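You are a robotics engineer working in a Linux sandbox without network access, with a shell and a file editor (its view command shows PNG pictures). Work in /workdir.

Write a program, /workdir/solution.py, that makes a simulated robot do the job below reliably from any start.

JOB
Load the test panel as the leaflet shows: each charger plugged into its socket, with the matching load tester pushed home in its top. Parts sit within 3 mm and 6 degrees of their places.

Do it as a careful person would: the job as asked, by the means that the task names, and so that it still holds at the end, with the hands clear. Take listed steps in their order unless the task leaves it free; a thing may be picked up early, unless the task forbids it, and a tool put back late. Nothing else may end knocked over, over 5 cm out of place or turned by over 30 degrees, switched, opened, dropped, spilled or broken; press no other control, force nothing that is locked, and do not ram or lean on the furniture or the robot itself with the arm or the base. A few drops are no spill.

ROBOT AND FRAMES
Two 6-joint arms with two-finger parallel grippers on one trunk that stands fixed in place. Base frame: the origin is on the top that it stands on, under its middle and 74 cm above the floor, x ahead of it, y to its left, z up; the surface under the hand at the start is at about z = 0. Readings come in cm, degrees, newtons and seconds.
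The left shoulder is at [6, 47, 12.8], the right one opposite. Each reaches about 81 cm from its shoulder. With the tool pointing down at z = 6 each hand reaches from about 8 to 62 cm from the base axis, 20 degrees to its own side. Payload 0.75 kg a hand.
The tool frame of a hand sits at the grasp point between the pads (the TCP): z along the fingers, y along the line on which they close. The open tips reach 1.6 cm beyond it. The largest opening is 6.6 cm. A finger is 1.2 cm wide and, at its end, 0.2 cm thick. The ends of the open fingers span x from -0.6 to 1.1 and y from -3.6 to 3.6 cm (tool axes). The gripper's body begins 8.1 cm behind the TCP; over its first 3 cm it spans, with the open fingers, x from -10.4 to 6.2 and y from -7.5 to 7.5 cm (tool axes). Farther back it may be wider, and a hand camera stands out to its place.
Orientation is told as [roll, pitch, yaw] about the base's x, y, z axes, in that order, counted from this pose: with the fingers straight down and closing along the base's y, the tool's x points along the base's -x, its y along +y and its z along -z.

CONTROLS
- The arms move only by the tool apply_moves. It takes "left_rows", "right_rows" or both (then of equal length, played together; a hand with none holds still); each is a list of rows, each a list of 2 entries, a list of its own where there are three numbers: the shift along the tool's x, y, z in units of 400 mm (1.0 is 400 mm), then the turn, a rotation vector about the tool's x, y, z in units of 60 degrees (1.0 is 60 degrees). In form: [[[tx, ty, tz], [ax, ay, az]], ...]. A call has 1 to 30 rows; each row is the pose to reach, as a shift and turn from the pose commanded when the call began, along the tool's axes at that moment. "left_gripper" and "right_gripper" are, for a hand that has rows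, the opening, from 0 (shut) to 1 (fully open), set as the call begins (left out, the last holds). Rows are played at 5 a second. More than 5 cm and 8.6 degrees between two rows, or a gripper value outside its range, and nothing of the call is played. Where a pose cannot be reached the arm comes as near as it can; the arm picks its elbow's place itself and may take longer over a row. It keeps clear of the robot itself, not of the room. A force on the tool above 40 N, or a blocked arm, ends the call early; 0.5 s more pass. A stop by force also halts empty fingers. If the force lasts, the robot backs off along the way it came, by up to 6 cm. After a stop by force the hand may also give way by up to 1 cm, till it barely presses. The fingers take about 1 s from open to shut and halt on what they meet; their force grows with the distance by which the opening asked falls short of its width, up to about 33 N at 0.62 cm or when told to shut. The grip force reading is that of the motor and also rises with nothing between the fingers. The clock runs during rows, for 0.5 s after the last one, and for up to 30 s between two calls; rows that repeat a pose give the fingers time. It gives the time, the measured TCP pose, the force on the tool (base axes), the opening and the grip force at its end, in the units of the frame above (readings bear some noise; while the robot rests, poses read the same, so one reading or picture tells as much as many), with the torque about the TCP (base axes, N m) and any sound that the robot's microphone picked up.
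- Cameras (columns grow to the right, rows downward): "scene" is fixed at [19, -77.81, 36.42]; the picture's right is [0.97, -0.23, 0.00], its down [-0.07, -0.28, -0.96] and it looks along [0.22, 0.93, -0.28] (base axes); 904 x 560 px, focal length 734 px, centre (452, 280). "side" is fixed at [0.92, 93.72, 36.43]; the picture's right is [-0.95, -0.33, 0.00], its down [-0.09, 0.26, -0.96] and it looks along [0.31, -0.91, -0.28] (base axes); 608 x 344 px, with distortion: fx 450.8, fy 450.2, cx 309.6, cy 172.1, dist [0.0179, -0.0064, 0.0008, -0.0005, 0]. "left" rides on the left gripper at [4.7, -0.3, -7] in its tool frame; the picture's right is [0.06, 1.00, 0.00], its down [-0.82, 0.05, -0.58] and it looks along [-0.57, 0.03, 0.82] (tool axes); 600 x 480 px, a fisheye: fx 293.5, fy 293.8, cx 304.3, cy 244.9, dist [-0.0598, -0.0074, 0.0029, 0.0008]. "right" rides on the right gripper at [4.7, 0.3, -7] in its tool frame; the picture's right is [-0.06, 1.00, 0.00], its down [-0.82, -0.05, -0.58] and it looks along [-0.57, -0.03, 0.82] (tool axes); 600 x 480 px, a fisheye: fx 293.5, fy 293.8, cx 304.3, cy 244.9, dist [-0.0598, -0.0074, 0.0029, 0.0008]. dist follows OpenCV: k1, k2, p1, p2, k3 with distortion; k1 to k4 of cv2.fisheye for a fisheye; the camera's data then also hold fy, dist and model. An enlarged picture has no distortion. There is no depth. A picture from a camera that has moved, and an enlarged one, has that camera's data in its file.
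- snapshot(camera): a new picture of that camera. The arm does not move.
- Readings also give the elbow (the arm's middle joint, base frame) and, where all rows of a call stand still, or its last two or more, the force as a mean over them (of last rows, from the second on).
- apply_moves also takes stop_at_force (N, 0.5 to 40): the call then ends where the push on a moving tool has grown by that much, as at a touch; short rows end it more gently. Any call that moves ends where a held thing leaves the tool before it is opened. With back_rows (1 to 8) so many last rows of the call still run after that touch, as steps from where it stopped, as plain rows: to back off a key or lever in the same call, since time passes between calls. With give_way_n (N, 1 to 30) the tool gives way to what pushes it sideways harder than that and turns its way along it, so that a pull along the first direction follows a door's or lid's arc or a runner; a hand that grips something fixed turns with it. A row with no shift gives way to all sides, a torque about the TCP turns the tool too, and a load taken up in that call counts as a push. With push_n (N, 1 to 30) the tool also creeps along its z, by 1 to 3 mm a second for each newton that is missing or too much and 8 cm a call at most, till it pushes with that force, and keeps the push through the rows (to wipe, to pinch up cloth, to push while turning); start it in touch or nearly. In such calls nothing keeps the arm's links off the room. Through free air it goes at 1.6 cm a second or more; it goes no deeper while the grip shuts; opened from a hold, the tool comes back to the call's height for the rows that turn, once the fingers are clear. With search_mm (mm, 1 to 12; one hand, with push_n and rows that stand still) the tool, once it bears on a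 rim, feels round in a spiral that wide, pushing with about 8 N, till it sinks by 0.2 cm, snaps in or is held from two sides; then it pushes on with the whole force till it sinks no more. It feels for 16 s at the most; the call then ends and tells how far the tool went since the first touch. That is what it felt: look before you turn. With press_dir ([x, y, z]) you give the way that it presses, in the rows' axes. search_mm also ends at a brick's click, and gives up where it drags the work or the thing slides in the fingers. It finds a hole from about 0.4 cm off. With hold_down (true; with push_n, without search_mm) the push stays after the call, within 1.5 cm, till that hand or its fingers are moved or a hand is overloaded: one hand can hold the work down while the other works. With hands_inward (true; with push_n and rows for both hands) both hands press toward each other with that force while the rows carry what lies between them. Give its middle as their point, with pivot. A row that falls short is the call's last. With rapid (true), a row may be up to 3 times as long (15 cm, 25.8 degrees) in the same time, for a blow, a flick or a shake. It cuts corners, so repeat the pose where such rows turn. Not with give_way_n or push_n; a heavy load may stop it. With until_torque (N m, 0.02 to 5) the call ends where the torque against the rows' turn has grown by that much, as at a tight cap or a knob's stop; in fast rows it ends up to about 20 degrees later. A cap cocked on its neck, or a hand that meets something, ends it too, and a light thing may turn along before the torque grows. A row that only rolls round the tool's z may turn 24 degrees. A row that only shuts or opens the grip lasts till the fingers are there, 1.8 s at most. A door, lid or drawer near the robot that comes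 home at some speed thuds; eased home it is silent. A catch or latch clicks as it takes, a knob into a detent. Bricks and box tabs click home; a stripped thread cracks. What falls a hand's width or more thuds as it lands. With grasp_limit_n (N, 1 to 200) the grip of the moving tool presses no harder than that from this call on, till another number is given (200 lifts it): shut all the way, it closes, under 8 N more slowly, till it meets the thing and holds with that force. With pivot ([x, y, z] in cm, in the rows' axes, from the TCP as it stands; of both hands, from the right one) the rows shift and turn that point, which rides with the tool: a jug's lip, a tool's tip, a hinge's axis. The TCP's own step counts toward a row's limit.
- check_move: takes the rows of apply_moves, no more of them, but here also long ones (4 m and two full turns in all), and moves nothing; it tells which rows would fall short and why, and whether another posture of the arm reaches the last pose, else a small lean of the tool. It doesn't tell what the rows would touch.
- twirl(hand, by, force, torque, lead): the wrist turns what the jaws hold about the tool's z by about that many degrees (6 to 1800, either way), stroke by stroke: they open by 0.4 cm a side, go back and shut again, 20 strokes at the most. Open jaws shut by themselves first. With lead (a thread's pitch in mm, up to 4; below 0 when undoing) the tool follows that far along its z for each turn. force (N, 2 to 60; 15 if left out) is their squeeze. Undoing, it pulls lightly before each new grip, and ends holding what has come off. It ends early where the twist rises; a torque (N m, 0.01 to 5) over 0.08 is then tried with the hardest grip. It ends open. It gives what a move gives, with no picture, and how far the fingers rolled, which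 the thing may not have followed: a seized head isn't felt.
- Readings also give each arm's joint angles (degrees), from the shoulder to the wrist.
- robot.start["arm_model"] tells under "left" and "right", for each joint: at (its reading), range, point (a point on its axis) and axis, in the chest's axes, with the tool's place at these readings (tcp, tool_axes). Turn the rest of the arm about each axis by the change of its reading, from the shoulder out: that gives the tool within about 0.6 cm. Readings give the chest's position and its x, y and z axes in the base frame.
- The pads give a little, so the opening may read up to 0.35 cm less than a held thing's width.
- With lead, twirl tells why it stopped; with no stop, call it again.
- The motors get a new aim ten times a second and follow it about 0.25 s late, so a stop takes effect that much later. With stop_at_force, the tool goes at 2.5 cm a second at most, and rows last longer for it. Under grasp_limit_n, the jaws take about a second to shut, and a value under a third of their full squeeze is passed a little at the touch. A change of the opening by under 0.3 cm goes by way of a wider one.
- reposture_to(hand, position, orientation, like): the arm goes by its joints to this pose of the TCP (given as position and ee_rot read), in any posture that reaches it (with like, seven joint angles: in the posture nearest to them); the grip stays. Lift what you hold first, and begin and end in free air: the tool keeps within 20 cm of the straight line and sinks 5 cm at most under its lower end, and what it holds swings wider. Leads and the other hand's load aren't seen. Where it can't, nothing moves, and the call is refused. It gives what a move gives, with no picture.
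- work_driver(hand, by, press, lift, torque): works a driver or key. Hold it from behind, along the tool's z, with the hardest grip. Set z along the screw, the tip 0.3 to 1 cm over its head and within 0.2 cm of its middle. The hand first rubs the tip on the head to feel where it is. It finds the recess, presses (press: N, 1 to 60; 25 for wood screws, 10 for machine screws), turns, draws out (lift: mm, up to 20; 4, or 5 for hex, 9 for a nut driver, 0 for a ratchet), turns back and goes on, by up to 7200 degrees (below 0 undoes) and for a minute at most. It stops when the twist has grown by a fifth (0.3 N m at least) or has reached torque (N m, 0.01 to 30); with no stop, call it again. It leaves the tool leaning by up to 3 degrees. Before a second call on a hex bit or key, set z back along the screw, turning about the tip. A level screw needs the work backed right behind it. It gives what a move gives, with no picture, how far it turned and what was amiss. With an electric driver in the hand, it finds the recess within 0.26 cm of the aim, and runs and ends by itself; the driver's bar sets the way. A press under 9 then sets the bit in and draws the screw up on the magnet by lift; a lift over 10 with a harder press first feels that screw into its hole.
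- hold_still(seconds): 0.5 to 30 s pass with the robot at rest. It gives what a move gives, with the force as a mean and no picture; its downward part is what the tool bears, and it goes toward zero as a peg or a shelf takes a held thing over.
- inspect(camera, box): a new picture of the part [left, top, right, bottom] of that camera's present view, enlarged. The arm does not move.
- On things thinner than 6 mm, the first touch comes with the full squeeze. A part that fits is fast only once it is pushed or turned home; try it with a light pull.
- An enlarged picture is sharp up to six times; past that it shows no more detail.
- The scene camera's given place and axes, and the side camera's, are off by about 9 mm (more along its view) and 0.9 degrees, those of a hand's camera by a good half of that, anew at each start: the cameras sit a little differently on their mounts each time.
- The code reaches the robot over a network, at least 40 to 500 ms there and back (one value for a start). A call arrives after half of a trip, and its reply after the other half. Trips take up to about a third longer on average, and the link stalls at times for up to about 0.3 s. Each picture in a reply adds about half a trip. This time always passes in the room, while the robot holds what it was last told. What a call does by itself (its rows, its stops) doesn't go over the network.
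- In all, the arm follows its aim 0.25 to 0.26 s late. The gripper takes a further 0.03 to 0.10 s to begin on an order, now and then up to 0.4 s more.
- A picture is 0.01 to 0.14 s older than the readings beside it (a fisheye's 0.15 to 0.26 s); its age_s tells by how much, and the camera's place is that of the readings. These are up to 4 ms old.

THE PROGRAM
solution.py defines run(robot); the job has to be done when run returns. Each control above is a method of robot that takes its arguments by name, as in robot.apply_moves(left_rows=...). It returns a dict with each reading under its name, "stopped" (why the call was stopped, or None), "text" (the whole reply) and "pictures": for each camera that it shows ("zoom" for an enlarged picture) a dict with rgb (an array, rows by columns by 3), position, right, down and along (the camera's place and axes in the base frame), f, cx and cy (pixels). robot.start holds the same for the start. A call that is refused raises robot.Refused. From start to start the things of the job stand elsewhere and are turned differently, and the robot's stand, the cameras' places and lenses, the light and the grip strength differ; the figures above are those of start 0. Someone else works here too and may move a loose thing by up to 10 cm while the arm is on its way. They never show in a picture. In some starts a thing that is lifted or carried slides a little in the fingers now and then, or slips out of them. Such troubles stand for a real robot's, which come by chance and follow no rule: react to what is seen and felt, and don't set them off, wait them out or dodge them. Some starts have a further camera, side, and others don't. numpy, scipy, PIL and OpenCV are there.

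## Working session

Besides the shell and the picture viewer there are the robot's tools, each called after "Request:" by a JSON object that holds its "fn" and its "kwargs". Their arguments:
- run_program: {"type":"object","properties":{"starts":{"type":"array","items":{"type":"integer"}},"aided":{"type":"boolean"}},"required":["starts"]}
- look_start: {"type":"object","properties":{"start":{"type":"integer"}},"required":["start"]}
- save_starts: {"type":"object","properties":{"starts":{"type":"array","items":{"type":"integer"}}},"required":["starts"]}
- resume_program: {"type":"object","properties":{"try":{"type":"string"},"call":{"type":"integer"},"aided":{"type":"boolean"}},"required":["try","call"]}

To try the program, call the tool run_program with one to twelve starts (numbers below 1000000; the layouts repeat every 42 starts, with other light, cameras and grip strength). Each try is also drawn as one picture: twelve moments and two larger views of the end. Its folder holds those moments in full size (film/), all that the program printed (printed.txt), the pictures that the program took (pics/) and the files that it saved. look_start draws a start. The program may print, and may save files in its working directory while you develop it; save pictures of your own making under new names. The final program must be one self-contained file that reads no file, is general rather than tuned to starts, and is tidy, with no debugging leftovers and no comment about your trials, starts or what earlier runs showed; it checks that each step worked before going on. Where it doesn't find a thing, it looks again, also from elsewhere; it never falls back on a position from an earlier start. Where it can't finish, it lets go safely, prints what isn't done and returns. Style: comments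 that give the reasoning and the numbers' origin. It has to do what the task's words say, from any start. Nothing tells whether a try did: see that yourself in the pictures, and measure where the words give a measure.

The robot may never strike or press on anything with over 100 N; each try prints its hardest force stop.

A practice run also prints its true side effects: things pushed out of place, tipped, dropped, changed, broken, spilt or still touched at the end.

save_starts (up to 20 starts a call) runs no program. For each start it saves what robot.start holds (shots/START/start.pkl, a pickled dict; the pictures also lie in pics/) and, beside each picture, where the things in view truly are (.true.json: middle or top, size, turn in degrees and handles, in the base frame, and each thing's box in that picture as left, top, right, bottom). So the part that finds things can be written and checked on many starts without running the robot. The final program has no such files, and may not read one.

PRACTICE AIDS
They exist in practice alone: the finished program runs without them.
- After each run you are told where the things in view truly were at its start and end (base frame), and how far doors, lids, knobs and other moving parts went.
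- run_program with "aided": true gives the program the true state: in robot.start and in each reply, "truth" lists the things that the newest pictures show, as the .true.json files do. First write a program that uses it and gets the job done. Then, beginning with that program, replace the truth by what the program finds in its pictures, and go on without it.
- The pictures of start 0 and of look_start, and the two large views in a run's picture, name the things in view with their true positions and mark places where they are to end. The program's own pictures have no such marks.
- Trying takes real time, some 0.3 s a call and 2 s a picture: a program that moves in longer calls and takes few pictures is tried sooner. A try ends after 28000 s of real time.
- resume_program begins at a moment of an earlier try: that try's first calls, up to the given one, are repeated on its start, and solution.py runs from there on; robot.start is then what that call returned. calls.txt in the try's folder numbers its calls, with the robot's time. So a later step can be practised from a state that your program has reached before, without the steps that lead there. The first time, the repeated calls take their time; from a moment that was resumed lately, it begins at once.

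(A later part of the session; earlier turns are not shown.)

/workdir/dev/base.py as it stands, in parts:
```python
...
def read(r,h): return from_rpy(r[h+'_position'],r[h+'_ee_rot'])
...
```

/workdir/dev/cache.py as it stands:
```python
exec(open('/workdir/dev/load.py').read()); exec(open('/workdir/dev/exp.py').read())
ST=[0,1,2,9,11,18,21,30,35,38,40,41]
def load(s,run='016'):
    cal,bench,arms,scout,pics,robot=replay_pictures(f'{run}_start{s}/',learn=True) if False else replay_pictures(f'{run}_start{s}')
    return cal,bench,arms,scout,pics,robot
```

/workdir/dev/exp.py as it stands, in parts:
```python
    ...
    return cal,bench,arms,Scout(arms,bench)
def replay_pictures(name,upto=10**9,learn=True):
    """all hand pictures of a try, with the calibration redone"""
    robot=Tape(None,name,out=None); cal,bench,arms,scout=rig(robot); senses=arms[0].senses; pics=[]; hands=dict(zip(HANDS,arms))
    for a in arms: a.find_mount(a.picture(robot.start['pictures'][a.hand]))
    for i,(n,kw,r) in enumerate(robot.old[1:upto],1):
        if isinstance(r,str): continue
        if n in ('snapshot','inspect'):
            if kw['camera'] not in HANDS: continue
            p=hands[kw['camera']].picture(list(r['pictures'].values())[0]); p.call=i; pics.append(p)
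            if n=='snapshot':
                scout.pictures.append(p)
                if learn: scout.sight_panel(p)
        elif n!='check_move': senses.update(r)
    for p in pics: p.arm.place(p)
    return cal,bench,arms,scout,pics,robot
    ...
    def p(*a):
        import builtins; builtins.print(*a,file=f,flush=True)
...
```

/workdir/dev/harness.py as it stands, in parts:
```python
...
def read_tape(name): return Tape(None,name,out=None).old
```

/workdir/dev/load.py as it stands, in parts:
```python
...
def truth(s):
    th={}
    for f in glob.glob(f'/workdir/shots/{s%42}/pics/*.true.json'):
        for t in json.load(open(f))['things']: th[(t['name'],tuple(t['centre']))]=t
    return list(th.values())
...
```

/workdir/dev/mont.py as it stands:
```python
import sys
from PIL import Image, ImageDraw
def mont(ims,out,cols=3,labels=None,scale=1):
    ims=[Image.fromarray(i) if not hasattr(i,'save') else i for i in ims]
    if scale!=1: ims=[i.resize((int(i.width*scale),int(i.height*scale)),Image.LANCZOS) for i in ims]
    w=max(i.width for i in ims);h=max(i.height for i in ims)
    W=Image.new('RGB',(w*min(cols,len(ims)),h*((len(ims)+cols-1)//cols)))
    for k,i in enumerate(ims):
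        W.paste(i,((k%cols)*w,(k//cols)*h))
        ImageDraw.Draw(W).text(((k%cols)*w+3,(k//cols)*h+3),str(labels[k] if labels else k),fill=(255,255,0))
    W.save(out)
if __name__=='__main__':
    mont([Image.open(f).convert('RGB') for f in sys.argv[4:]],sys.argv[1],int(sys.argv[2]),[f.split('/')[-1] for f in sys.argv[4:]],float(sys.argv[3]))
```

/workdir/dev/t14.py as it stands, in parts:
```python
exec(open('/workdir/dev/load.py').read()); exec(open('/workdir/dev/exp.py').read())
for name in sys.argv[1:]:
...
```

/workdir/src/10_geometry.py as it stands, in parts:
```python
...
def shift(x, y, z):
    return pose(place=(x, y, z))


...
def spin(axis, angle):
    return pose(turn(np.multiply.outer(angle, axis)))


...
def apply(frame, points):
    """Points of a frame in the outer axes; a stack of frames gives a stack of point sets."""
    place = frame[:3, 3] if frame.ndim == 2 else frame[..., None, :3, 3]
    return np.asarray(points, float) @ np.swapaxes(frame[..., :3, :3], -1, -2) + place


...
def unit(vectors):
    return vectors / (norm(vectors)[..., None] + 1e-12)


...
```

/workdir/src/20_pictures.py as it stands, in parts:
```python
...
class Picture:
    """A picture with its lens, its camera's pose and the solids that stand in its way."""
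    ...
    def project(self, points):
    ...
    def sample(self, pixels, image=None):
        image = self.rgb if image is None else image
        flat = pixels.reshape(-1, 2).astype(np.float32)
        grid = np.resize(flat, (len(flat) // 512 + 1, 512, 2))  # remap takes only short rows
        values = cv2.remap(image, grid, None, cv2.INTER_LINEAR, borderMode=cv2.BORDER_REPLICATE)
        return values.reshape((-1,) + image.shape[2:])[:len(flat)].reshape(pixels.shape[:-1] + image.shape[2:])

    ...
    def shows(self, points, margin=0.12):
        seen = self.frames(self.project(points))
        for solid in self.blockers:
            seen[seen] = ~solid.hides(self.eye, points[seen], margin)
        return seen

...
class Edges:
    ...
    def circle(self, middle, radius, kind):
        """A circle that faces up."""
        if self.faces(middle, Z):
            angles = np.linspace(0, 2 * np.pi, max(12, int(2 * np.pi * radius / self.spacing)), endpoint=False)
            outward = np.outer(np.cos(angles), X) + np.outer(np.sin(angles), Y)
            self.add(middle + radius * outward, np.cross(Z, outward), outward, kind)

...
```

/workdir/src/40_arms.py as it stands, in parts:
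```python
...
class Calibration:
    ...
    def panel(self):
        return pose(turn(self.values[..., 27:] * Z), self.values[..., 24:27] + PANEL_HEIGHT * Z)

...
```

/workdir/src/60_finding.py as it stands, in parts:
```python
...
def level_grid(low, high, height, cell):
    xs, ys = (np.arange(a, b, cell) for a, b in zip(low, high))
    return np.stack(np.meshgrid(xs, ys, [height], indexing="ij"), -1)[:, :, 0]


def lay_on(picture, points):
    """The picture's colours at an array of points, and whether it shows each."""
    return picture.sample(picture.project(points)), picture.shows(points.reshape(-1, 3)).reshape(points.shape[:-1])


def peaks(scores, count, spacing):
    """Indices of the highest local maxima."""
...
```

View /workdir/tmp/a.png

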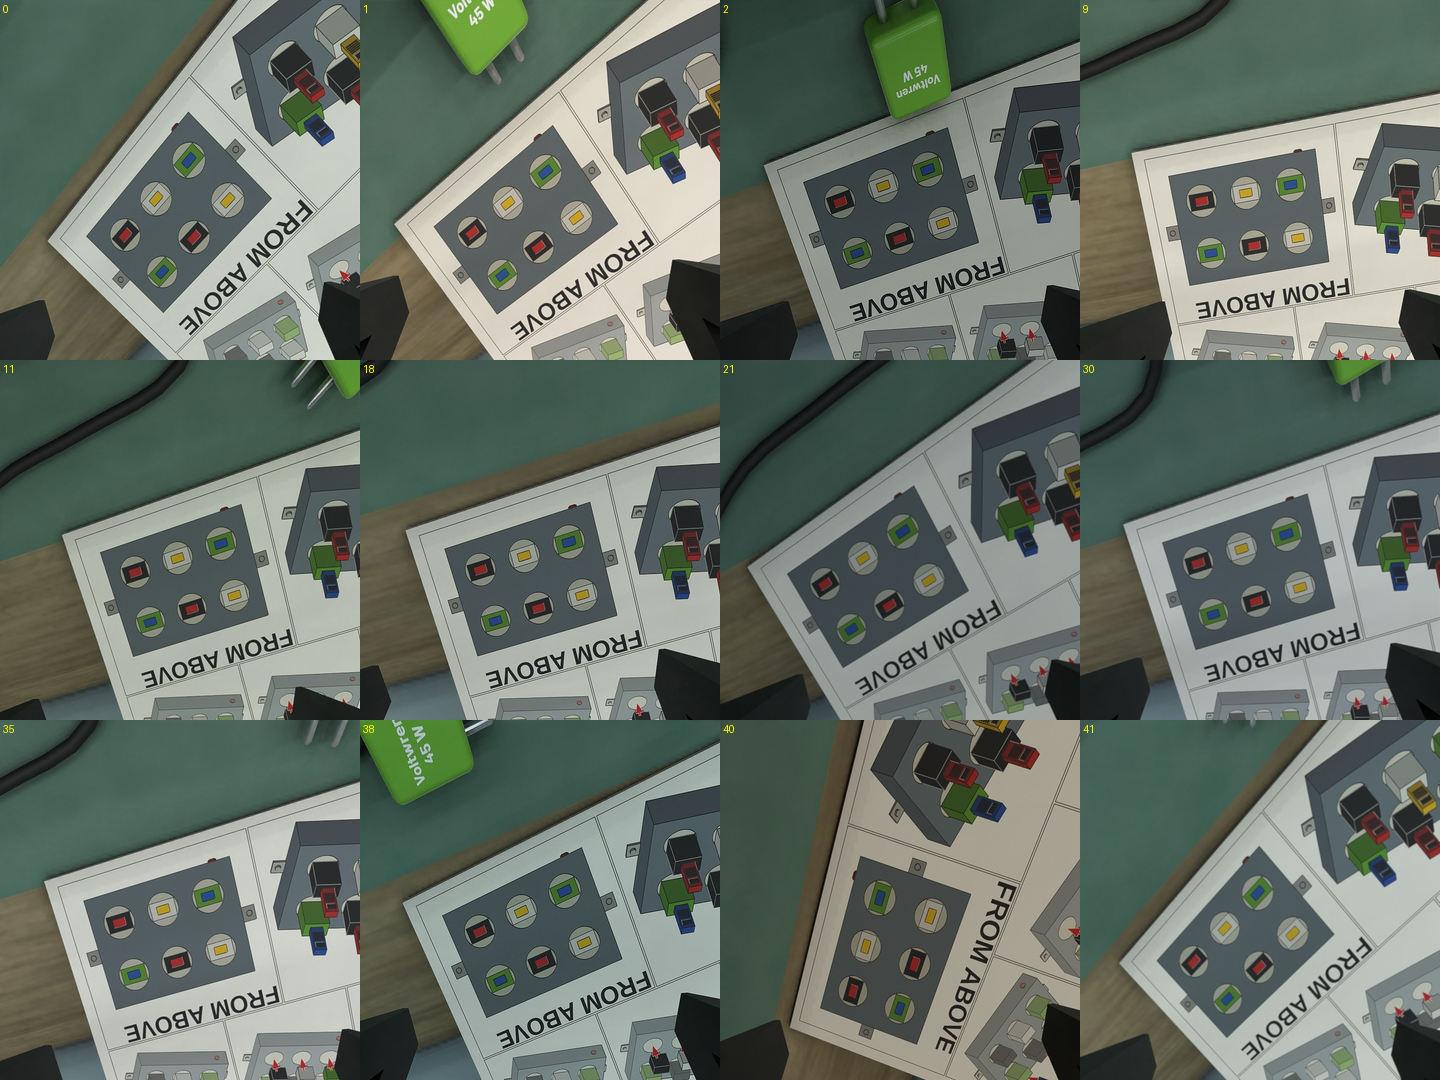

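```bash
cd /workdir; cat > dev/t16.py <<'E'
exec(open('/workdir/dev/cache.py').read())
ims=[];lab=[]
for s in range(46):
    st=pickle.load(open(f'shots/{s}/start.pkl','rb')); p=Picture(st['pictures']['scene'])
    lf=[t for t in json.load(open(glob.glob(f'shots/{s}/pics/*scene.true.json')[0]))['things'] if t['name']=='leaflet']
    if not lf: print(s,'none'); continue
    lf=lf[0]; F=shift(*lf['centre'][:2],0)@spin(Z,lf['yaw']+90)
    u,v=np.meshgrid(np.linspace(3,-23,180),np.linspace(19,-2,145))
    up=unit(np.array([12.7,0,26.5]))
    P=apply(F,(np.array([-9.7,0,0])+u[...,None]*Y+v[...,None]*up).reshape(-1,3)).reshape(145,180,3)
    ims.append(np.clip(p.sample(p.project(P)),0,255).astype(np.uint8)); lab.append(s)
mont(ims,'tmp/a.png',8,lab,1)
E
python3 dev/t16.py
```

```text
9 none
10 none
```

View /workdir/tmp/a.png

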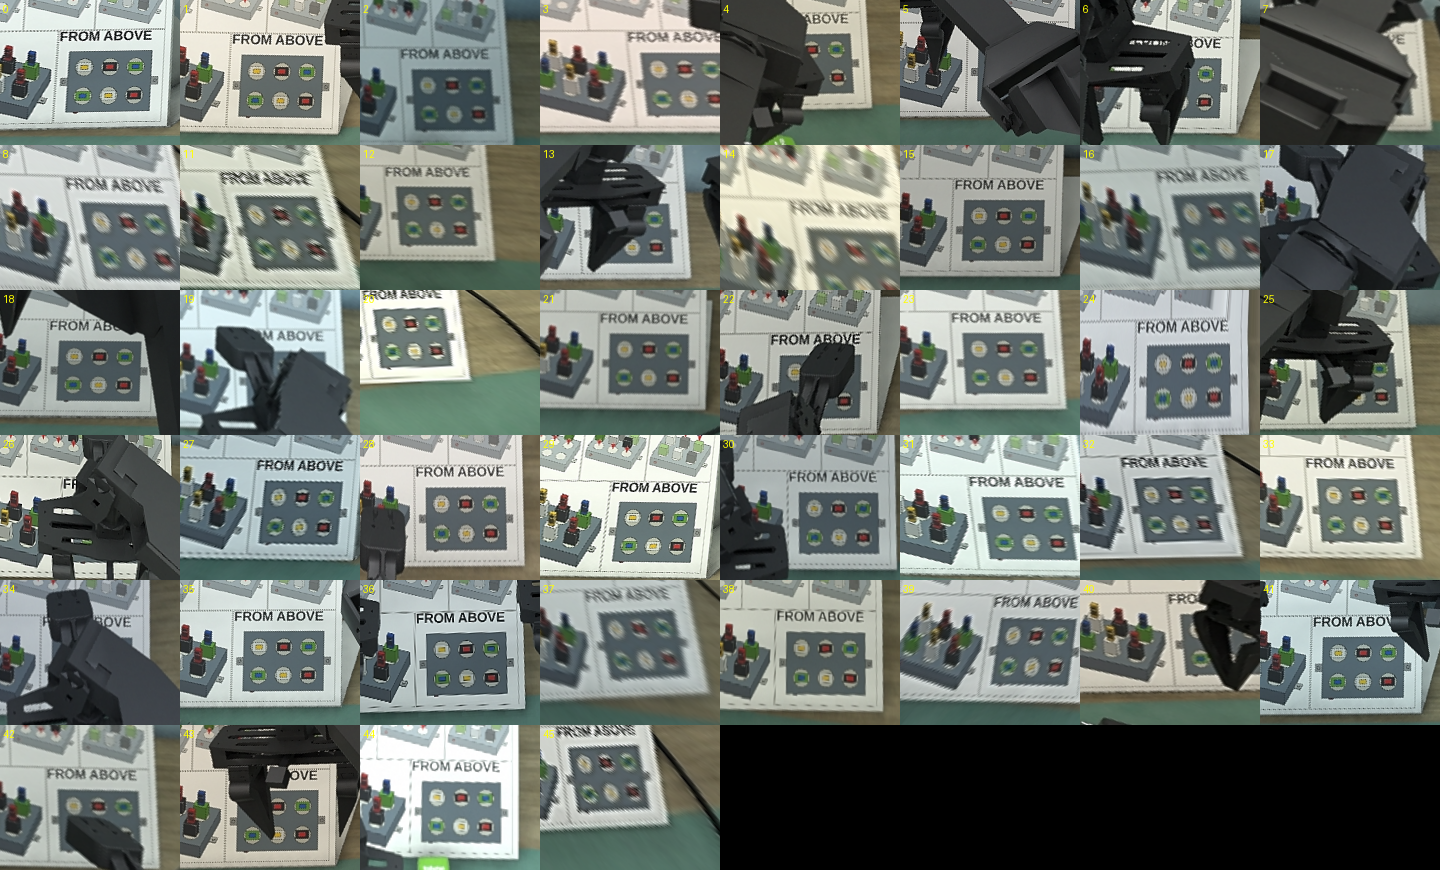

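```bash
cd /workdir; cat > dev/mkcache.py <<'E'
exec(open('/workdir/dev/cache.py').read())
for s in ST:
    cal,bench,arms,scout,pics,robot=load(s)
    print(s,cal.values[24:],round(cal.misfit),len(cal.sightings),len(scout.pictures),time.process_time())
E
python3 dev/mkcache.py; python3 dev/mont.py tmp/a.png 5 0.55 $(ls runs/016_start38/pics/*_{left,right}.png | sort | sed -n 3,22p)
```

```text
0 [33.13  1.44  0.07  0.38] 49 22 22 9.501563119
1 [32.8  -3.96  0.07 -0.74] 60 20 22 20.485393826
2 [27.55 -9.01  0.03 -0.38] 53 21 22 25.279881008
9 [18.43 -4.02  0.04 -0.73] 58 21 22 28.278490844
11 [33.35 -3.65  0.06  0.48] 47 21 22 32.906992857
18 [33.33 -4.1   0.1  -0.28] 62 21 22 38.490195794
21 [27.88  0.5   0.02 -0.82] 39 19 22 41.497059847
30 [23.02 -4.12  0.03 -0.28] 38 22 22 46.104449966
35 [17.99 -4.38  0.17 -0.33] 103 21 22 51.193607958
38 [28.1   1.14  0.04  0.29] 45 20 22 54.665780638
40 [33.26 10.63  0.12 -0.21] 99 22 22 58.845517606
41 [22.73 -4.23  0.07 -0.7 ] 52 21 22 62.455381686
```

View /workdir/tmp/a.png

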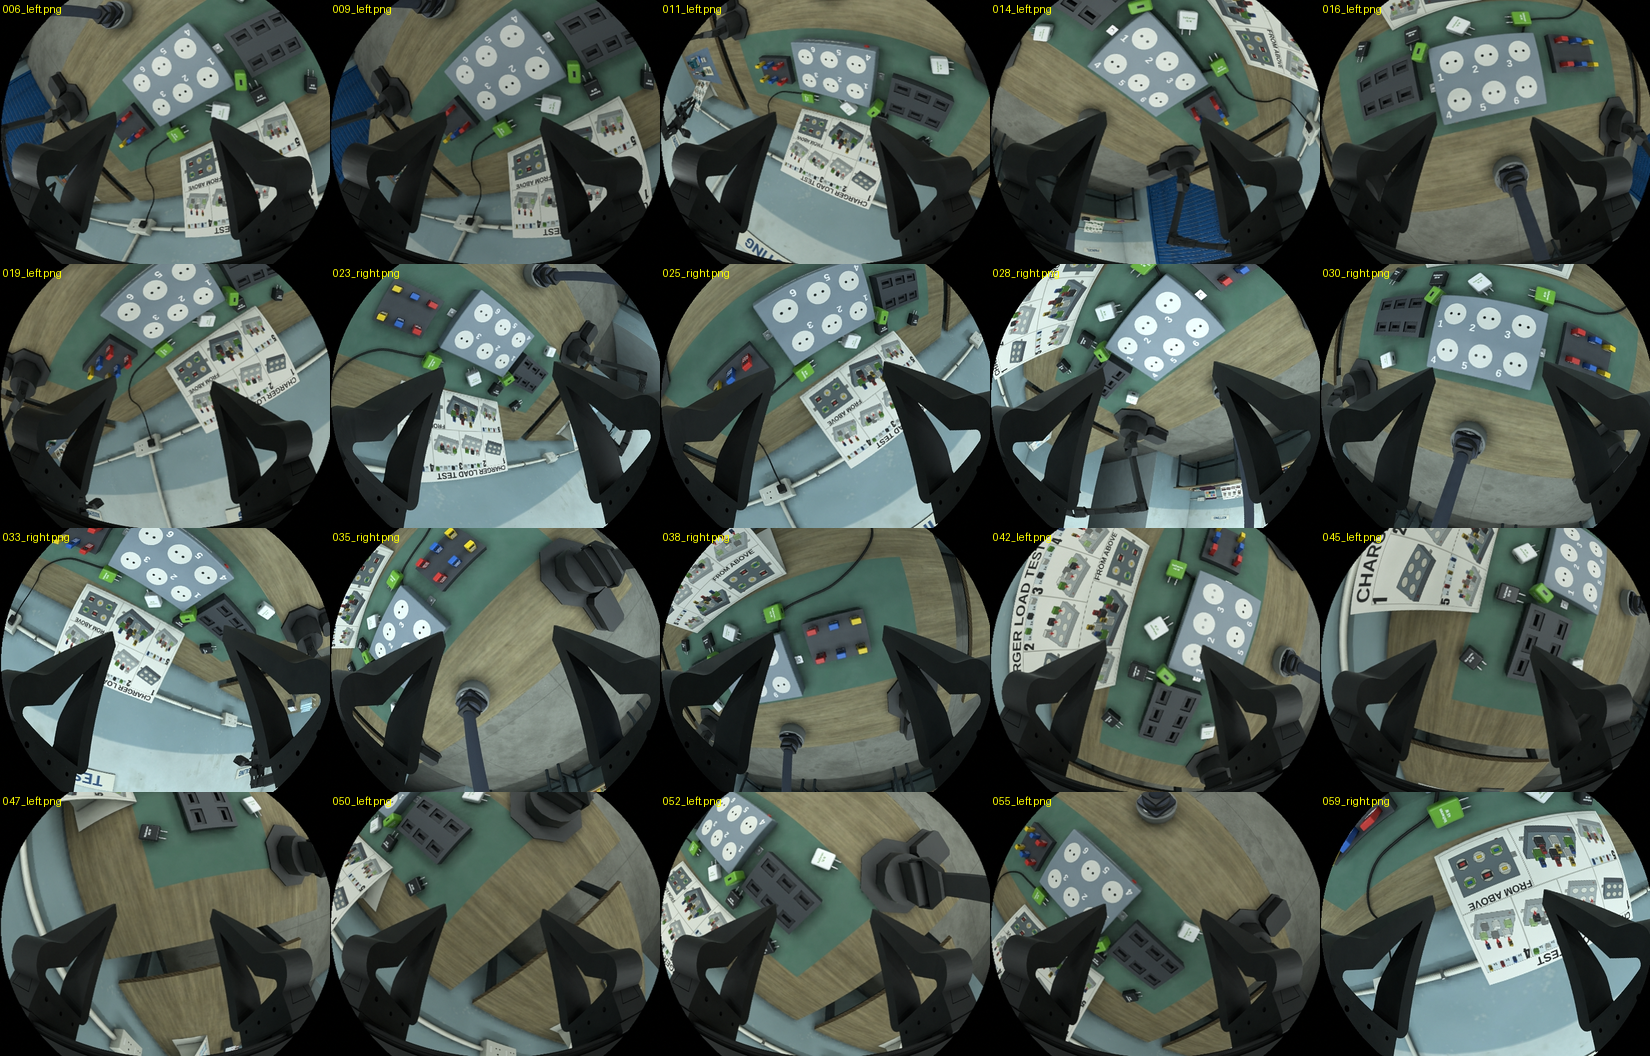

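```bash
cd /workdir; cat > dev/cache.py <<'E'
exec(open('/workdir/dev/load.py').read()); exec(open('/workdir/dev/exp.py').read())
ST=[0,1,2,9,11,18,21,30,35,38,40,41]
def load(s,run='016'):
    f=f'/workdir/tmp/cal_{run}_{s}.npy'
    if os.path.exists(f):
        cal,bench,arms,scout,pics,robot=replay_pictures(f'{run}_start{s}',learn=False,values=np.load(f))
    else:
        cal,bench,arms,scout,pics,robot=replay_pictures(f'{run}_start{s}'); np.save(f,cal.values)
    return cal,bench,arms,scout,pics,robot
E
python3 - <<'E'
s=open('/workdir/dev/exp.py').read()
s=s.replace("def replay_pictures(name,upto=10**9,learn=True):","def replay_pictures(name,upto=10**9,learn=True,values=None):")
s=s.replace("    for a in arms: a.find_mount(a.picture(robot.start['pictures'][a.hand]))\n","    if values is not None: cal.values=values; cal.knows_panel=True\n    else:\n        for a in arms: a.find_mount(a.picture(robot.start['pictures'][a.hand]))\n")
open('/workdir/dev/exp.py','w').write(s)
E
cat > dev/t17.py <<'E'
exec(open('/workdir/dev/cache.py').read())
for s in ST:
    cal,bench,arms,scout,pics,robot=load(s)
    P=apply(cal.panel(),[k+d for k in SOCKETS for d in (1.8*X,-1.8*X)])
    for h in HANDS:
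        out=[]
        for p in scout.pictures:
            if p.arm.hand!=h: continue
            c,ok=lay_on(p,P)
            if ok.sum()>3: out.append(np.median(c[ok],0))
        out=np.array(out); print(s,h,np.median(out,0),out[:,1].round())
E
python3 dev/t17.py
```

```text
0 left [242.86 249.92 241.18] [237. 248. 248. 255. 254. 236. 252. 255. 255. 235.]
0 right [253.89 254.6  253.19] [255. 255. 255. 249. 245. 242. 255. 255. 255. 250.]
1 left [246.93 254.8  254.71] [255. 253. 255. 227. 248. 254. 255. 255. 255. 255.]
1 right [254.91 254.43 249.06] [252. 241. 254. 255. 252. 254. 255. 255.]
2 left [244.72 254.78 254.7 ] [255. 255. 255. 255. 253. 241. 255. 255. 254. 255.]
2 right [203.58 209.39 202.39] [212. 205. 224. 208. 210. 209. 201. 205. 226.]
9 left [254.45 254.75 249.08] [254. 248. 255. 255. 240. 246. 255. 255. 255. 255.]
9 right [253.13 250.25 242.78] [255. 251. 244. 255. 247. 255. 250. 229. 249.]
11 left [214.86 226.45 216.59] [232. 243. 223. 232. 234. 220. 214. 225. 228. 220.]
11 right [227.63 234.02 223.01] [244. 232. 214. 214. 235. 234. 251. 228. 238.]
18 left [214.07 223.96 223.32] [214. 239. 225. 232. 223. 219. 236. 255. 220. 223.]
18 right [227.93 235.81 226.59] [242. 227. 245. 232. 210. 236. 245. 227. 236.]
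21 left [229.39 239.51 235.81] [233. 248. 241. 240. 234. 243. 248. 239. 231. 229.]
21 right [220.75 230.79 227.87] [221. 236. 227. 220. 235. 231. 234.]
30 left [217.94 221.64 230.23] [223. 218. 223. 217. 212. 226. 229. 220. 197. 231.]
30 right [237.32 245.59 246.12] [248. 246. 244. 254. 246. 241. 255. 238. 239. 252.]
35 left [230.54 236.81 234.83] [238. 235. 216. 233. 241. 232. 249. 251. 244. 227.]
35 right [254.76 254.78 254.47] [255. 255. 255. 255. 255. 255. 255. 255. 255.]
38 left [208.1  217.29 208.18] [215. 187. 219. 226. 207. 209. 231. 222. 232. 199.]
38 right [217.24 235.01 232.67] [231. 220. 255. 224. 239. 252. 219. 242.]
40 left [218.92 216.68 202.9 ] [215. 231. 226. 225. 216. 208. 226. 237. 215. 217. 195.]
40 right [217.77 212.43 193.45] [209. 211. 245. 206. 198. 226. 232. 212. 238.]
41 left [228.09 235.3  237.54] [236. 234. 221. 242. 249. 224. 250. 235. 254. 231.]
41 right [254.67 254.85 254.7 ] [255. 255. 255. 255. 254. 254. 255. 255. 255.]
```

```bash
cd /workdir; cat > dev/t18.py <<'E'
exec(open('/workdir/dev/cache.py').read())
ims=[];lab=[]
for s in map(int,sys.argv[1:]):
    old=read_tape(f'016_start{s}')
    z=[r['pictures']['zoom']['rgb'] for n,kw,r in old[1:] if n=='inspect'][1:]
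    ims+=[cv2.resize(i,(200,200),interpolation=cv2.INTER_AREA) for i in z[:18]]; lab+=[s]*18
mont(ims,'tmp/a.png',9,lab,1)
E
python3 dev/t18.py 2 38 40
```

```text
(no output)
```

View /workdir/tmp/a.png

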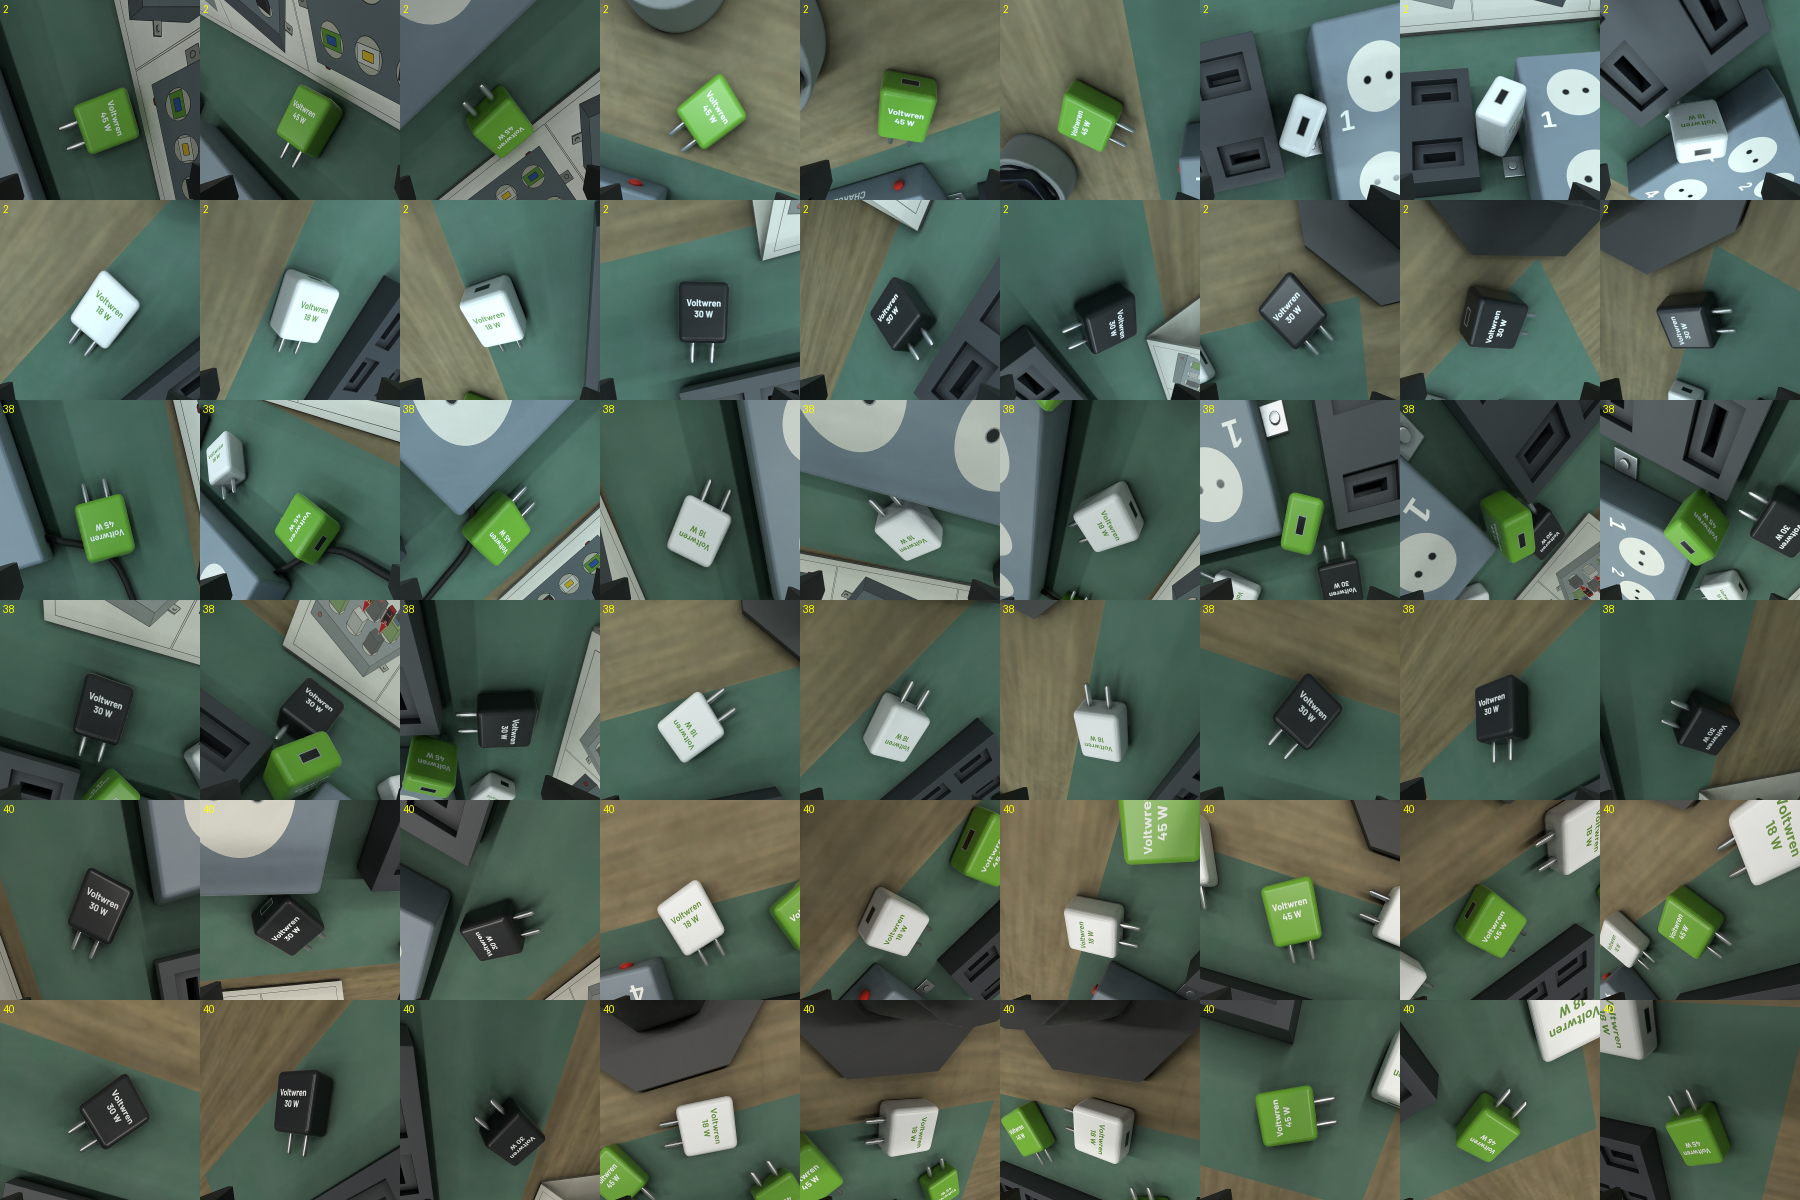

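```bash
cd /workdir; cat > dev/t19.py <<'E'
exec(open('/workdir/dev/cache.py').read())
def comp(pics,P,minel=0):
    cs=[]
    for p in pics:
        c,ok=lay_on(p,P); ok&=unit(p.eye-P)[...,2]>minel; c[~ok]=np.nan; cs.append(c)
    import warnings; warnings.simplefilter('ignore')
    return np.nan_to_num(np.nanmedian(cs,0)),np.nan_to_num(np.nanstd(np.array(cs)[...,1],0))
if __name__=='__main__':
  ims=[]
  for s in (0,9,38,40):
    cal,bench,arms,scout,pics,robot=load(s)
    g=level_grid(BENCH_LOW,BENCH_HIGH+(0,0),2.9,0.2)
    c,_=comp(scout.pictures,g,0.5); ims.append((255*(c[::-1,::-1]/255)**.7).astype(np.uint8))
  mont(ims,'tmp/a.png',2,None,1.2)
E
python3 dev/t19.py
```

```text
(no output)
```

View /workdir/tmp/a.png

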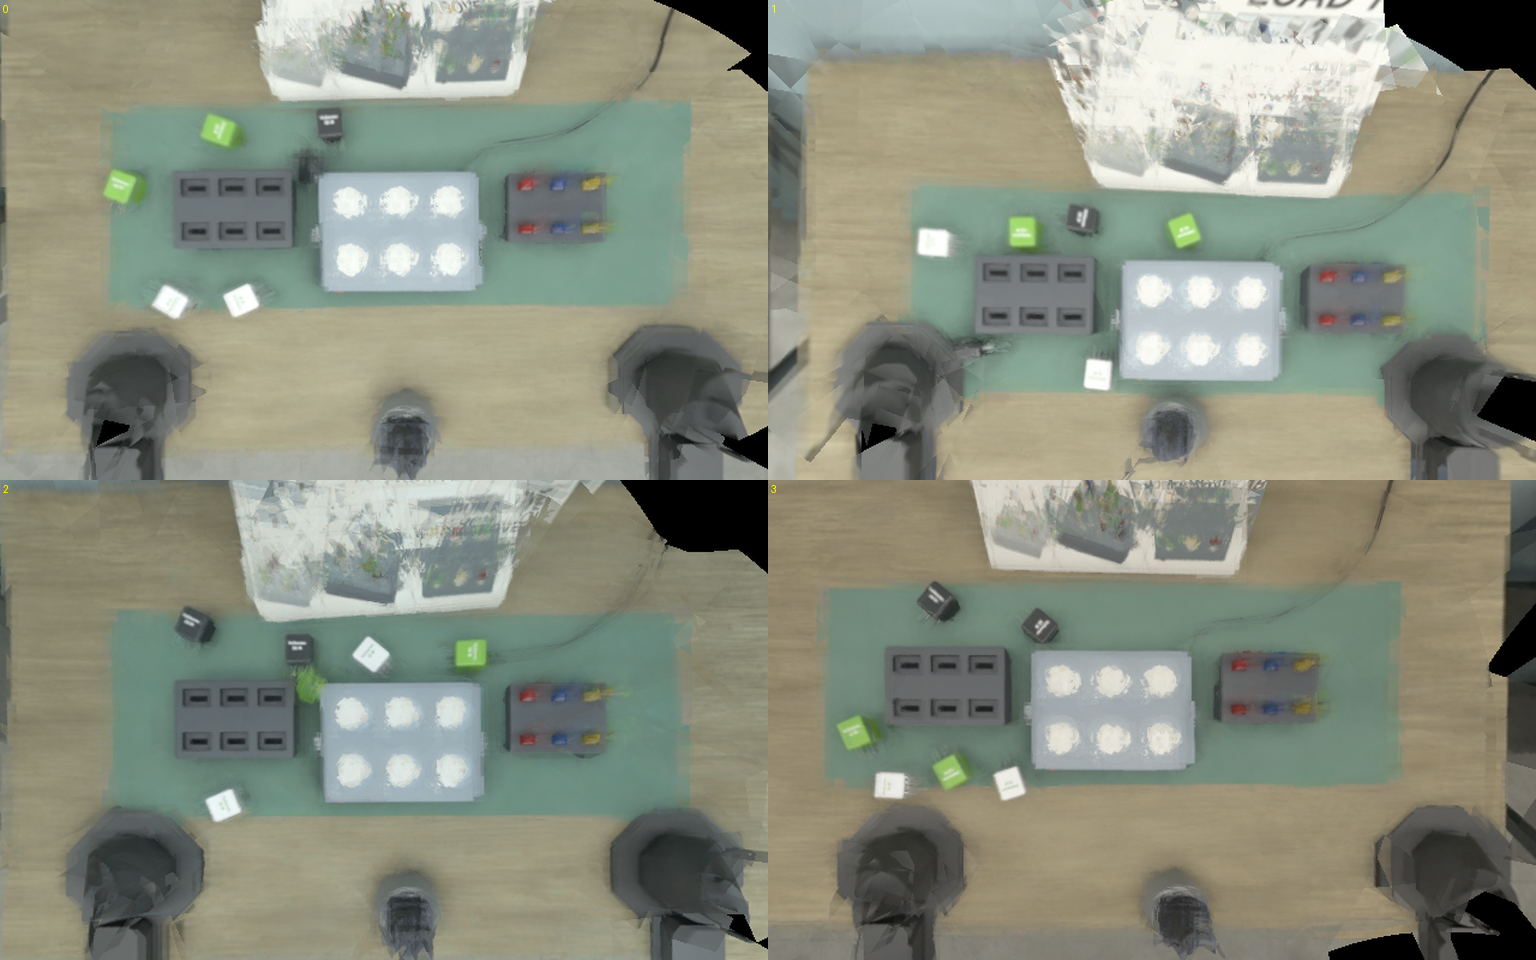

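```bash
cd /workdir; cat > dev/t20.py <<'E'
exec(open('/workdir/dev/cache.py').read())
def slice_(pics,F,urange,zrange,along,axis,cell=0.05):
    u,z=np.meshgrid(np.arange(*urange,cell),np.arange(*zrange,cell)[::-1])
    U,V=(X,Y) if axis==0 else (Y,X)
    acc=np.zeros(u.shape); n=np.zeros(u.shape)
    for p in pics:
        g=np.log(cv2.GaussianBlur(p.rgb,(0,0),.6).mean(-1)+20)
        cs=[];oks=[]
        for v in along:
            P=apply(F,(u[...,None]*U+z[...,None]*Z+v*V).reshape(-1,3)).reshape(u.shape+(3,))
            cs.append(p.sample(p.project(P),g)); 
        mid=apply(F,np.array([a*U+b*Z+v*V for a in urange for b in zrange for v in (along[0],along[-1])]))
        if not p.shows(mid).all(): continue
        m=np.mean(cs,0); gy,gx=np.gradient(m); e=np.hypot(gx,gy)/cell
        acc+=e/(e+.5); n+=1
    return acc/np.maximum(n,1),u,z
def show(a,u,z):
    im=cv2.cvtColor((255*a/a.max()).astype(np.uint8),cv2.COLOR_GRAY2RGB)
    for i,j in peaks(ndimage.gaussian_filter(a,1),6,(15,15)): print('  ',round(u[i,j],2),round(z[i,j],2),round(a[i,j],2),end=';'); cv2.circle(im,(int(j),int(i)),6,(255,0,0))
    print(); return im
if __name__=='__main__':
  ims=[]
  for s in (0,9,38,40):
    cal,bench,arms,scout,pics,robot=load(s); F=cal.panel()@shift(0,0,-5); print(s)
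    ims.append(show(*slice_(scout.pictures,F,(-5,13),(-1,5),np.linspace(19,36,12),0)))
    ims.append(show(*slice_(scout.pictures,F,(15,40),(-1,5),np.linspace(2.5,5.5,6),1)))
    ims.append(show(*slice_(scout.pictures,F,(-5,13),(-1,5),np.linspace(-33,-20,12),0)))
    ims.append(show(*slice_(scout.pictures,F,(-38,-15),(-1,5),np.linspace(2,6,6),1)))
  mont(ims,'tmp/a.png',4,None,.9)
E
python3 dev/t20.py
```

```text
0
   0.8 2.55 0.65;   -0.0 2.5 0.64;   7.2 2.45 0.63;   7.95 2.65 0.6;   9.1 3.2 0.55;   -1.15 3.25 0.54;
   17.6 3.25 0.62;   17.45 0.25 0.48;   16.65 4.2 0.47;   15.85 4.95 0.41;   37.25 3.05 0.41;   15.0 2.95 0.41;
   9.85 2.65 0.55;   10.45 0.5 0.49;   10.35 1.9 0.48;   8.3 0.9 0.46;   9.95 1.05 0.45;   -1.85 0.5 0.45;
   -18.5 2.55 0.61;   -18.05 0.75 0.54;   -18.65 -0.15 0.53;   -17.6 3.55 0.5;   -19.65 -1.0 0.45;   -34.5 2.65 0.44;
9
   -0.1 2.7 0.55;   0.75 2.65 0.55;   7.1 2.65 0.54;   9.0 3.4 0.54;   7.85 2.9 0.53;   8.15 1.4 0.52;
   17.7 3.1 0.54;   17.55 0.25 0.38;   37.35 3.15 0.38;   15.0 2.75 0.36;   16.4 4.4 0.36;   18.85 1.95 0.35;
   9.8 2.5 0.53;   10.45 0.65 0.51;   10.45 1.45 0.47;   -2.15 1.4 0.45;   -1.75 2.45 0.43;   -1.5 -0.8 0.4;
   -18.2 0.5 0.59;   -17.65 1.2 0.58;   -18.5 2.55 0.57;   -19.05 -0.55 0.56;   -16.85 4.45 0.51;   -16.15 4.95 0.48;
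38
   0.8 2.7 0.68;   7.1 2.6 0.66;   -0.1 2.65 0.66;   7.85 2.95 0.64;   9.1 3.25 0.65;   1.0 0.1 0.63;
   17.7 3.2 0.67;   17.5 0.45 0.52;   37.3 3.25 0.46;   16.1 4.95 0.4;   18.75 -0.4 0.37;   17.15 2.1 0.34;
   9.7 2.95 0.59;   10.4 0.6 0.53;   -1.6 -0.65 0.51;   10.3 1.6 0.5;   9.7 1.55 0.5;   -0.35 2.9 0.5;
   -18.45 0.2 0.74;   -18.5 2.6 0.73;   -19.7 -1.0 0.6;   -17.15 4.25 0.57;   -34.5 2.65 0.5;   -15.8 4.95 0.44;
40
   0.85 2.55 0.62;   7.2 2.55 0.61;   1.0 0.9 0.61;   -0.0 2.6 0.59;   8.0 2.7 0.6;   9.2 3.2 0.59;
   17.65 3.2 0.64;   16.05 4.7 0.52;   17.65 0.5 0.49;   17.8 -0.25 0.48;   18.15 -1.0 0.47;   16.55 1.3 0.42;
   10.2 2.15 0.62;   9.7 2.95 0.58;   -1.6 -0.45 0.55;   8.0 4.95 0.48;   8.0 3.45 0.49;   0.45 4.95 0.47;
   -18.9 -0.75 0.53;   -18.55 2.5 0.51;   -15.8 4.8 0.41;   -34.35 2.65 0.38;   -17.75 1.0 0.38;   -17.7 1.5 0.36;
```

View /workdir/tmp/a.png

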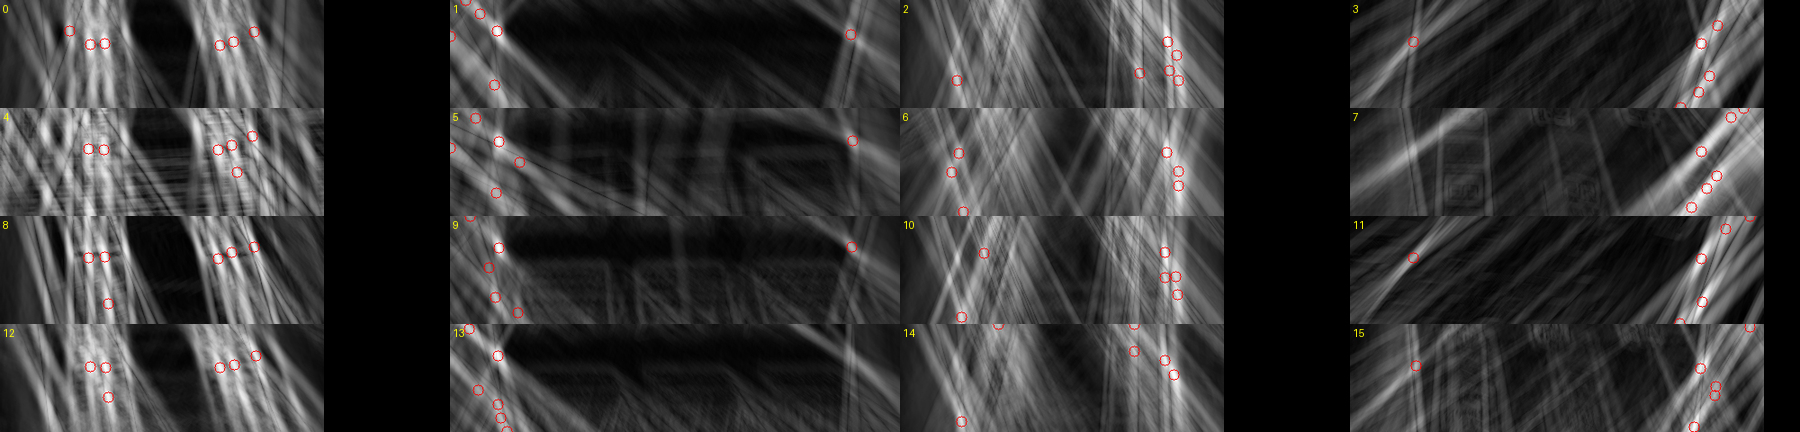

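```bash
cd /workdir; cat > dev/t21.py <<'E'
src=open('/workdir/dev/t20.py').read().split("if __name__")[0]; exec(src)
ims=[]
for s in (0,9,38,40):
    cal,bench,arms,scout,pics,robot=load(s); lf=[t for t in truth(s) if t['name']=='leaflet'][0]; F=shift(*lf['centre'][:2],0)@spin(Z,lf['yaw']+90); print(s,lf['centre'],lf['yaw'],cal.values[24:26])
    ims.append(show(*slice_(scout.pictures,F,(-13,-5),(-2,4),np.linspace(-15,15,12),0)))
    ims.append(show(*slice_(scout.pictures,F,(-1,8),(23,30),np.linspace(-5,5,12),0)))
    ims.append(show(*slice_(scout.pictures,shift(F[0,3],0,0),(5,25),(-3,3),np.linspace(-45,-30,12),0)))
    ims.append(show(*slice_(scout.pictures,shift(F[0,3],0,0),(5,25),(-3,3),np.linspace(35,50,12),0)))
mont(ims,'tmp/a.png',4,None,.9)
E
python3 dev/t21.py; python3 - <<'E'
exec(open('/workdir/dev/cache.py').read())
for s in range(42):
    th=truth(s); lf=[t for t in th if t['name']=='leaflet']; ts=[t for t in th if 'tester' in t['name']]
    odd=[(t['name'][:5],t['centre'],t['tilt'],t['foot_top_z']) for t in th if 'charger' in t['name'] and (t['tilt']!=90 or t['foot_top_z'][1]>2.9)]
    print(s,lf and (lf[0]['centre'][:2],lf[0]['yaw']),np.mean([t['centre'] for t in ts],0)[:2] if len(ts)==6 else len(ts),odd)
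E
```

```text
0 [66.6, 1.6, 13.3] -89.0 [33.13  1.44]
   -9.45 0.6 0.71;   -8.4 2.85 0.58;   -6.65 -1.75 0.54;   -12.5 3.2 0.47;   -8.85 -0.95 0.46;   -9.85 3.95 0.41;
   -1.0 29.95 0.0;   -0.6 29.95 0.0;   -0.2 29.95 0.0;   0.2 29.95 0.0;   0.6 29.95 0.0;   1.0 29.95 0.0;
   6.3 1.25 0.22;   11.3 1.0 0.2;   11.2 2.95 0.2;   11.65 2.95 0.2;   11.9 1.6 0.2;   12.95 1.0 0.19;
   21.5 -3.0 0.23;   20.25 -2.25 0.21;   18.4 -1.05 0.2;   19.2 -1.45 0.2;   9.6 2.5 0.19;   8.85 2.95 0.19;
0 ([66.6, 1.6], -89.0) [ 37.  -25.5] [('black', [43.7, 16.0, 3.3], 17, [-0.4, 7.0])]
1 ([65.2, -0.1], -93.0) [ 37.  -30.5] [('white', [37.2, 11.7, 3.0], 29, [-0.7, 6.7])]
2 ([58.2, -2.4], -88.0) [ 32.  -35.5] [('white', [30.0, 6.3, 4.2], 0, [0.8, 7.7])]
3 ([65.5, -6.6], -91.0) [ 37.  -25.5] [('white', [26.8, 32.2, 2.2], 90, [0.0, 4.4])]
4 ([59.6, 12.4], -90.0) [ 32.  -20.5] []
5 ([60.9, 2.8], -90.0) [ 32.  -20.5] []
6 ([63.4, -8.3], -83.0) [ 37.  -40.5] []
7 ([53.2, 1.9], -89.0) [ 27.  -20.5] [('white', [23.4, 39.7, 4.2], 0, [0.7, 7.6])]
8 ([66.8, 0.3], -90.0) [ 37.  -25.5] []
9 [] [ 22.  -30.5] [('black', [12.9, 33.5, 2.2], 90, [0.0, 4.4])]
10 [] [ 27.  -35.5] []
11 ([64.4, -8.7], -89.0) [ 37.  -30.5] [('white', [39.4, 11.0, 2.2], 90, [0.0, 4.4])]
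12 ([59.0, 9.7], -87.0) [ 32.  -25.5] []
13 ([62.4, -0.7], -91.0) [ 32.  -20.5] []
14 ([66.2, 0.4], -87.0) [ 37.  -25.5] []
15 ([64.2, 6.1], -88.0) [ 37.  -20.5] []
16 ([61.5, 10.9], -87.0) [ 32.  -25.5] []
17 ([66.4, 6.3], -91.0) [ 37.  -20.5] []
18 ([66.9, -2.1], -89.0) [ 37.  -30.5] [('green', [30.3, 11.3, 2.7], 40, [-0.8, 6.2])]
19 ([65.8, 15.1], -85.0) [ 37.  -20.5] []
20 ([66.2, -3.9], -93.0) [ 37.  -30.5] [('green', [21.3, 18.6, 2.2], 90, [0.0, 4.4])]
21 ([57.8, -8.8], -82.0) [ 32.  -25.5] [('green', [32.3, 16.4, 4.2], 1, [0.8, 7.7])]
22 ([59.7, -9.4], -86.0) [ 32.  -35.5] []
23 ([65.8, 11.2], -95.0) [ 37.  -20.5] [('green', [52.3, 33.7, 2.2], 90, [0.0, 4.4])]
24 ([61.3, 2.9], -92.0) [ 32.  -30.5] []
25 ([59.2, 2.6], -89.0) [ 32.  -25.5] []
26 ([56.0, 2.2], -87.0) [ 27.  -20.5] []
27 ([59.4, -4.5], -86.0) [ 32.  -35.5] []
28 ([57.5, 0.5], -90.0) [ 27.  -30.5] []
29 ([66.1, 6.4], -86.0) [ 37.  -25.5] []
30 ([53.8, -2.5], -89.0) [ 27.  -30.5] [('white', [33.5, 11.3, 2.7], 41, [-0.9, 6.2])]
31 ([65.9, 14.9], -86.0) [ 37.  -20.5] []
32 ([66.3, -2.2], -91.0) [ 37.  -30.5] []
33 ([66.9, 8.5], -89.0) [ 37.  -20.5] []
34 ([59.9, -8.1], -96.0) [ 32.  -30.5] []
35 ([50.0, -4.7], -90.0) [ 22.  -30.5] []
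36 ([49.6, -1.0], -93.0) [ 22.  -30.5] []
37 ([65.8, -13.0], -85.0) [ 37.  -35.5] []
38 ([60.6, 4.6], -86.0) [ 32.  -25.5] [('green', [43.0, -10.0, 1.6], 81, [-0.3, 3.5]), ('green', [37.1, 15.8, 3.4], 3, [-0.1, 7.0])]
39 ([65.5, -2.1], -88.0) [ 37.  -35.5] []
40 ([67.2, 10.5], -91.0) [ 37.  -15.5] []
41 ([56.8, 6.9], -90.0) [ 27.  -30.5] [('white', [20.0, 11.7, 3.0], 29, [-0.7, 6.7])]<string>:18: RuntimeWarning: invalid value encountered in divide
<string>:18: RuntimeWarning: invalid value encountered in cast
Traceback (most recent call last):
  File "/workdir/dev/t21.py", line 4, in <module>
    cal,bench,arms,scout,pics,robot=load(s); lf=[t for t in truth(s) if t['name']=='leaflet'][0]; F=shift(*lf['centre'][:2],0)@spin(Z,lf['yaw']+90); print(s,lf['centre'],lf['yaw'],cal.values[24:26])
                                                ~~~~~~~~~~~~~~~~~~~~~~~~~~~~~~~~~~~~~~~~~~~~~^^^
IndexError: list index out of range
```

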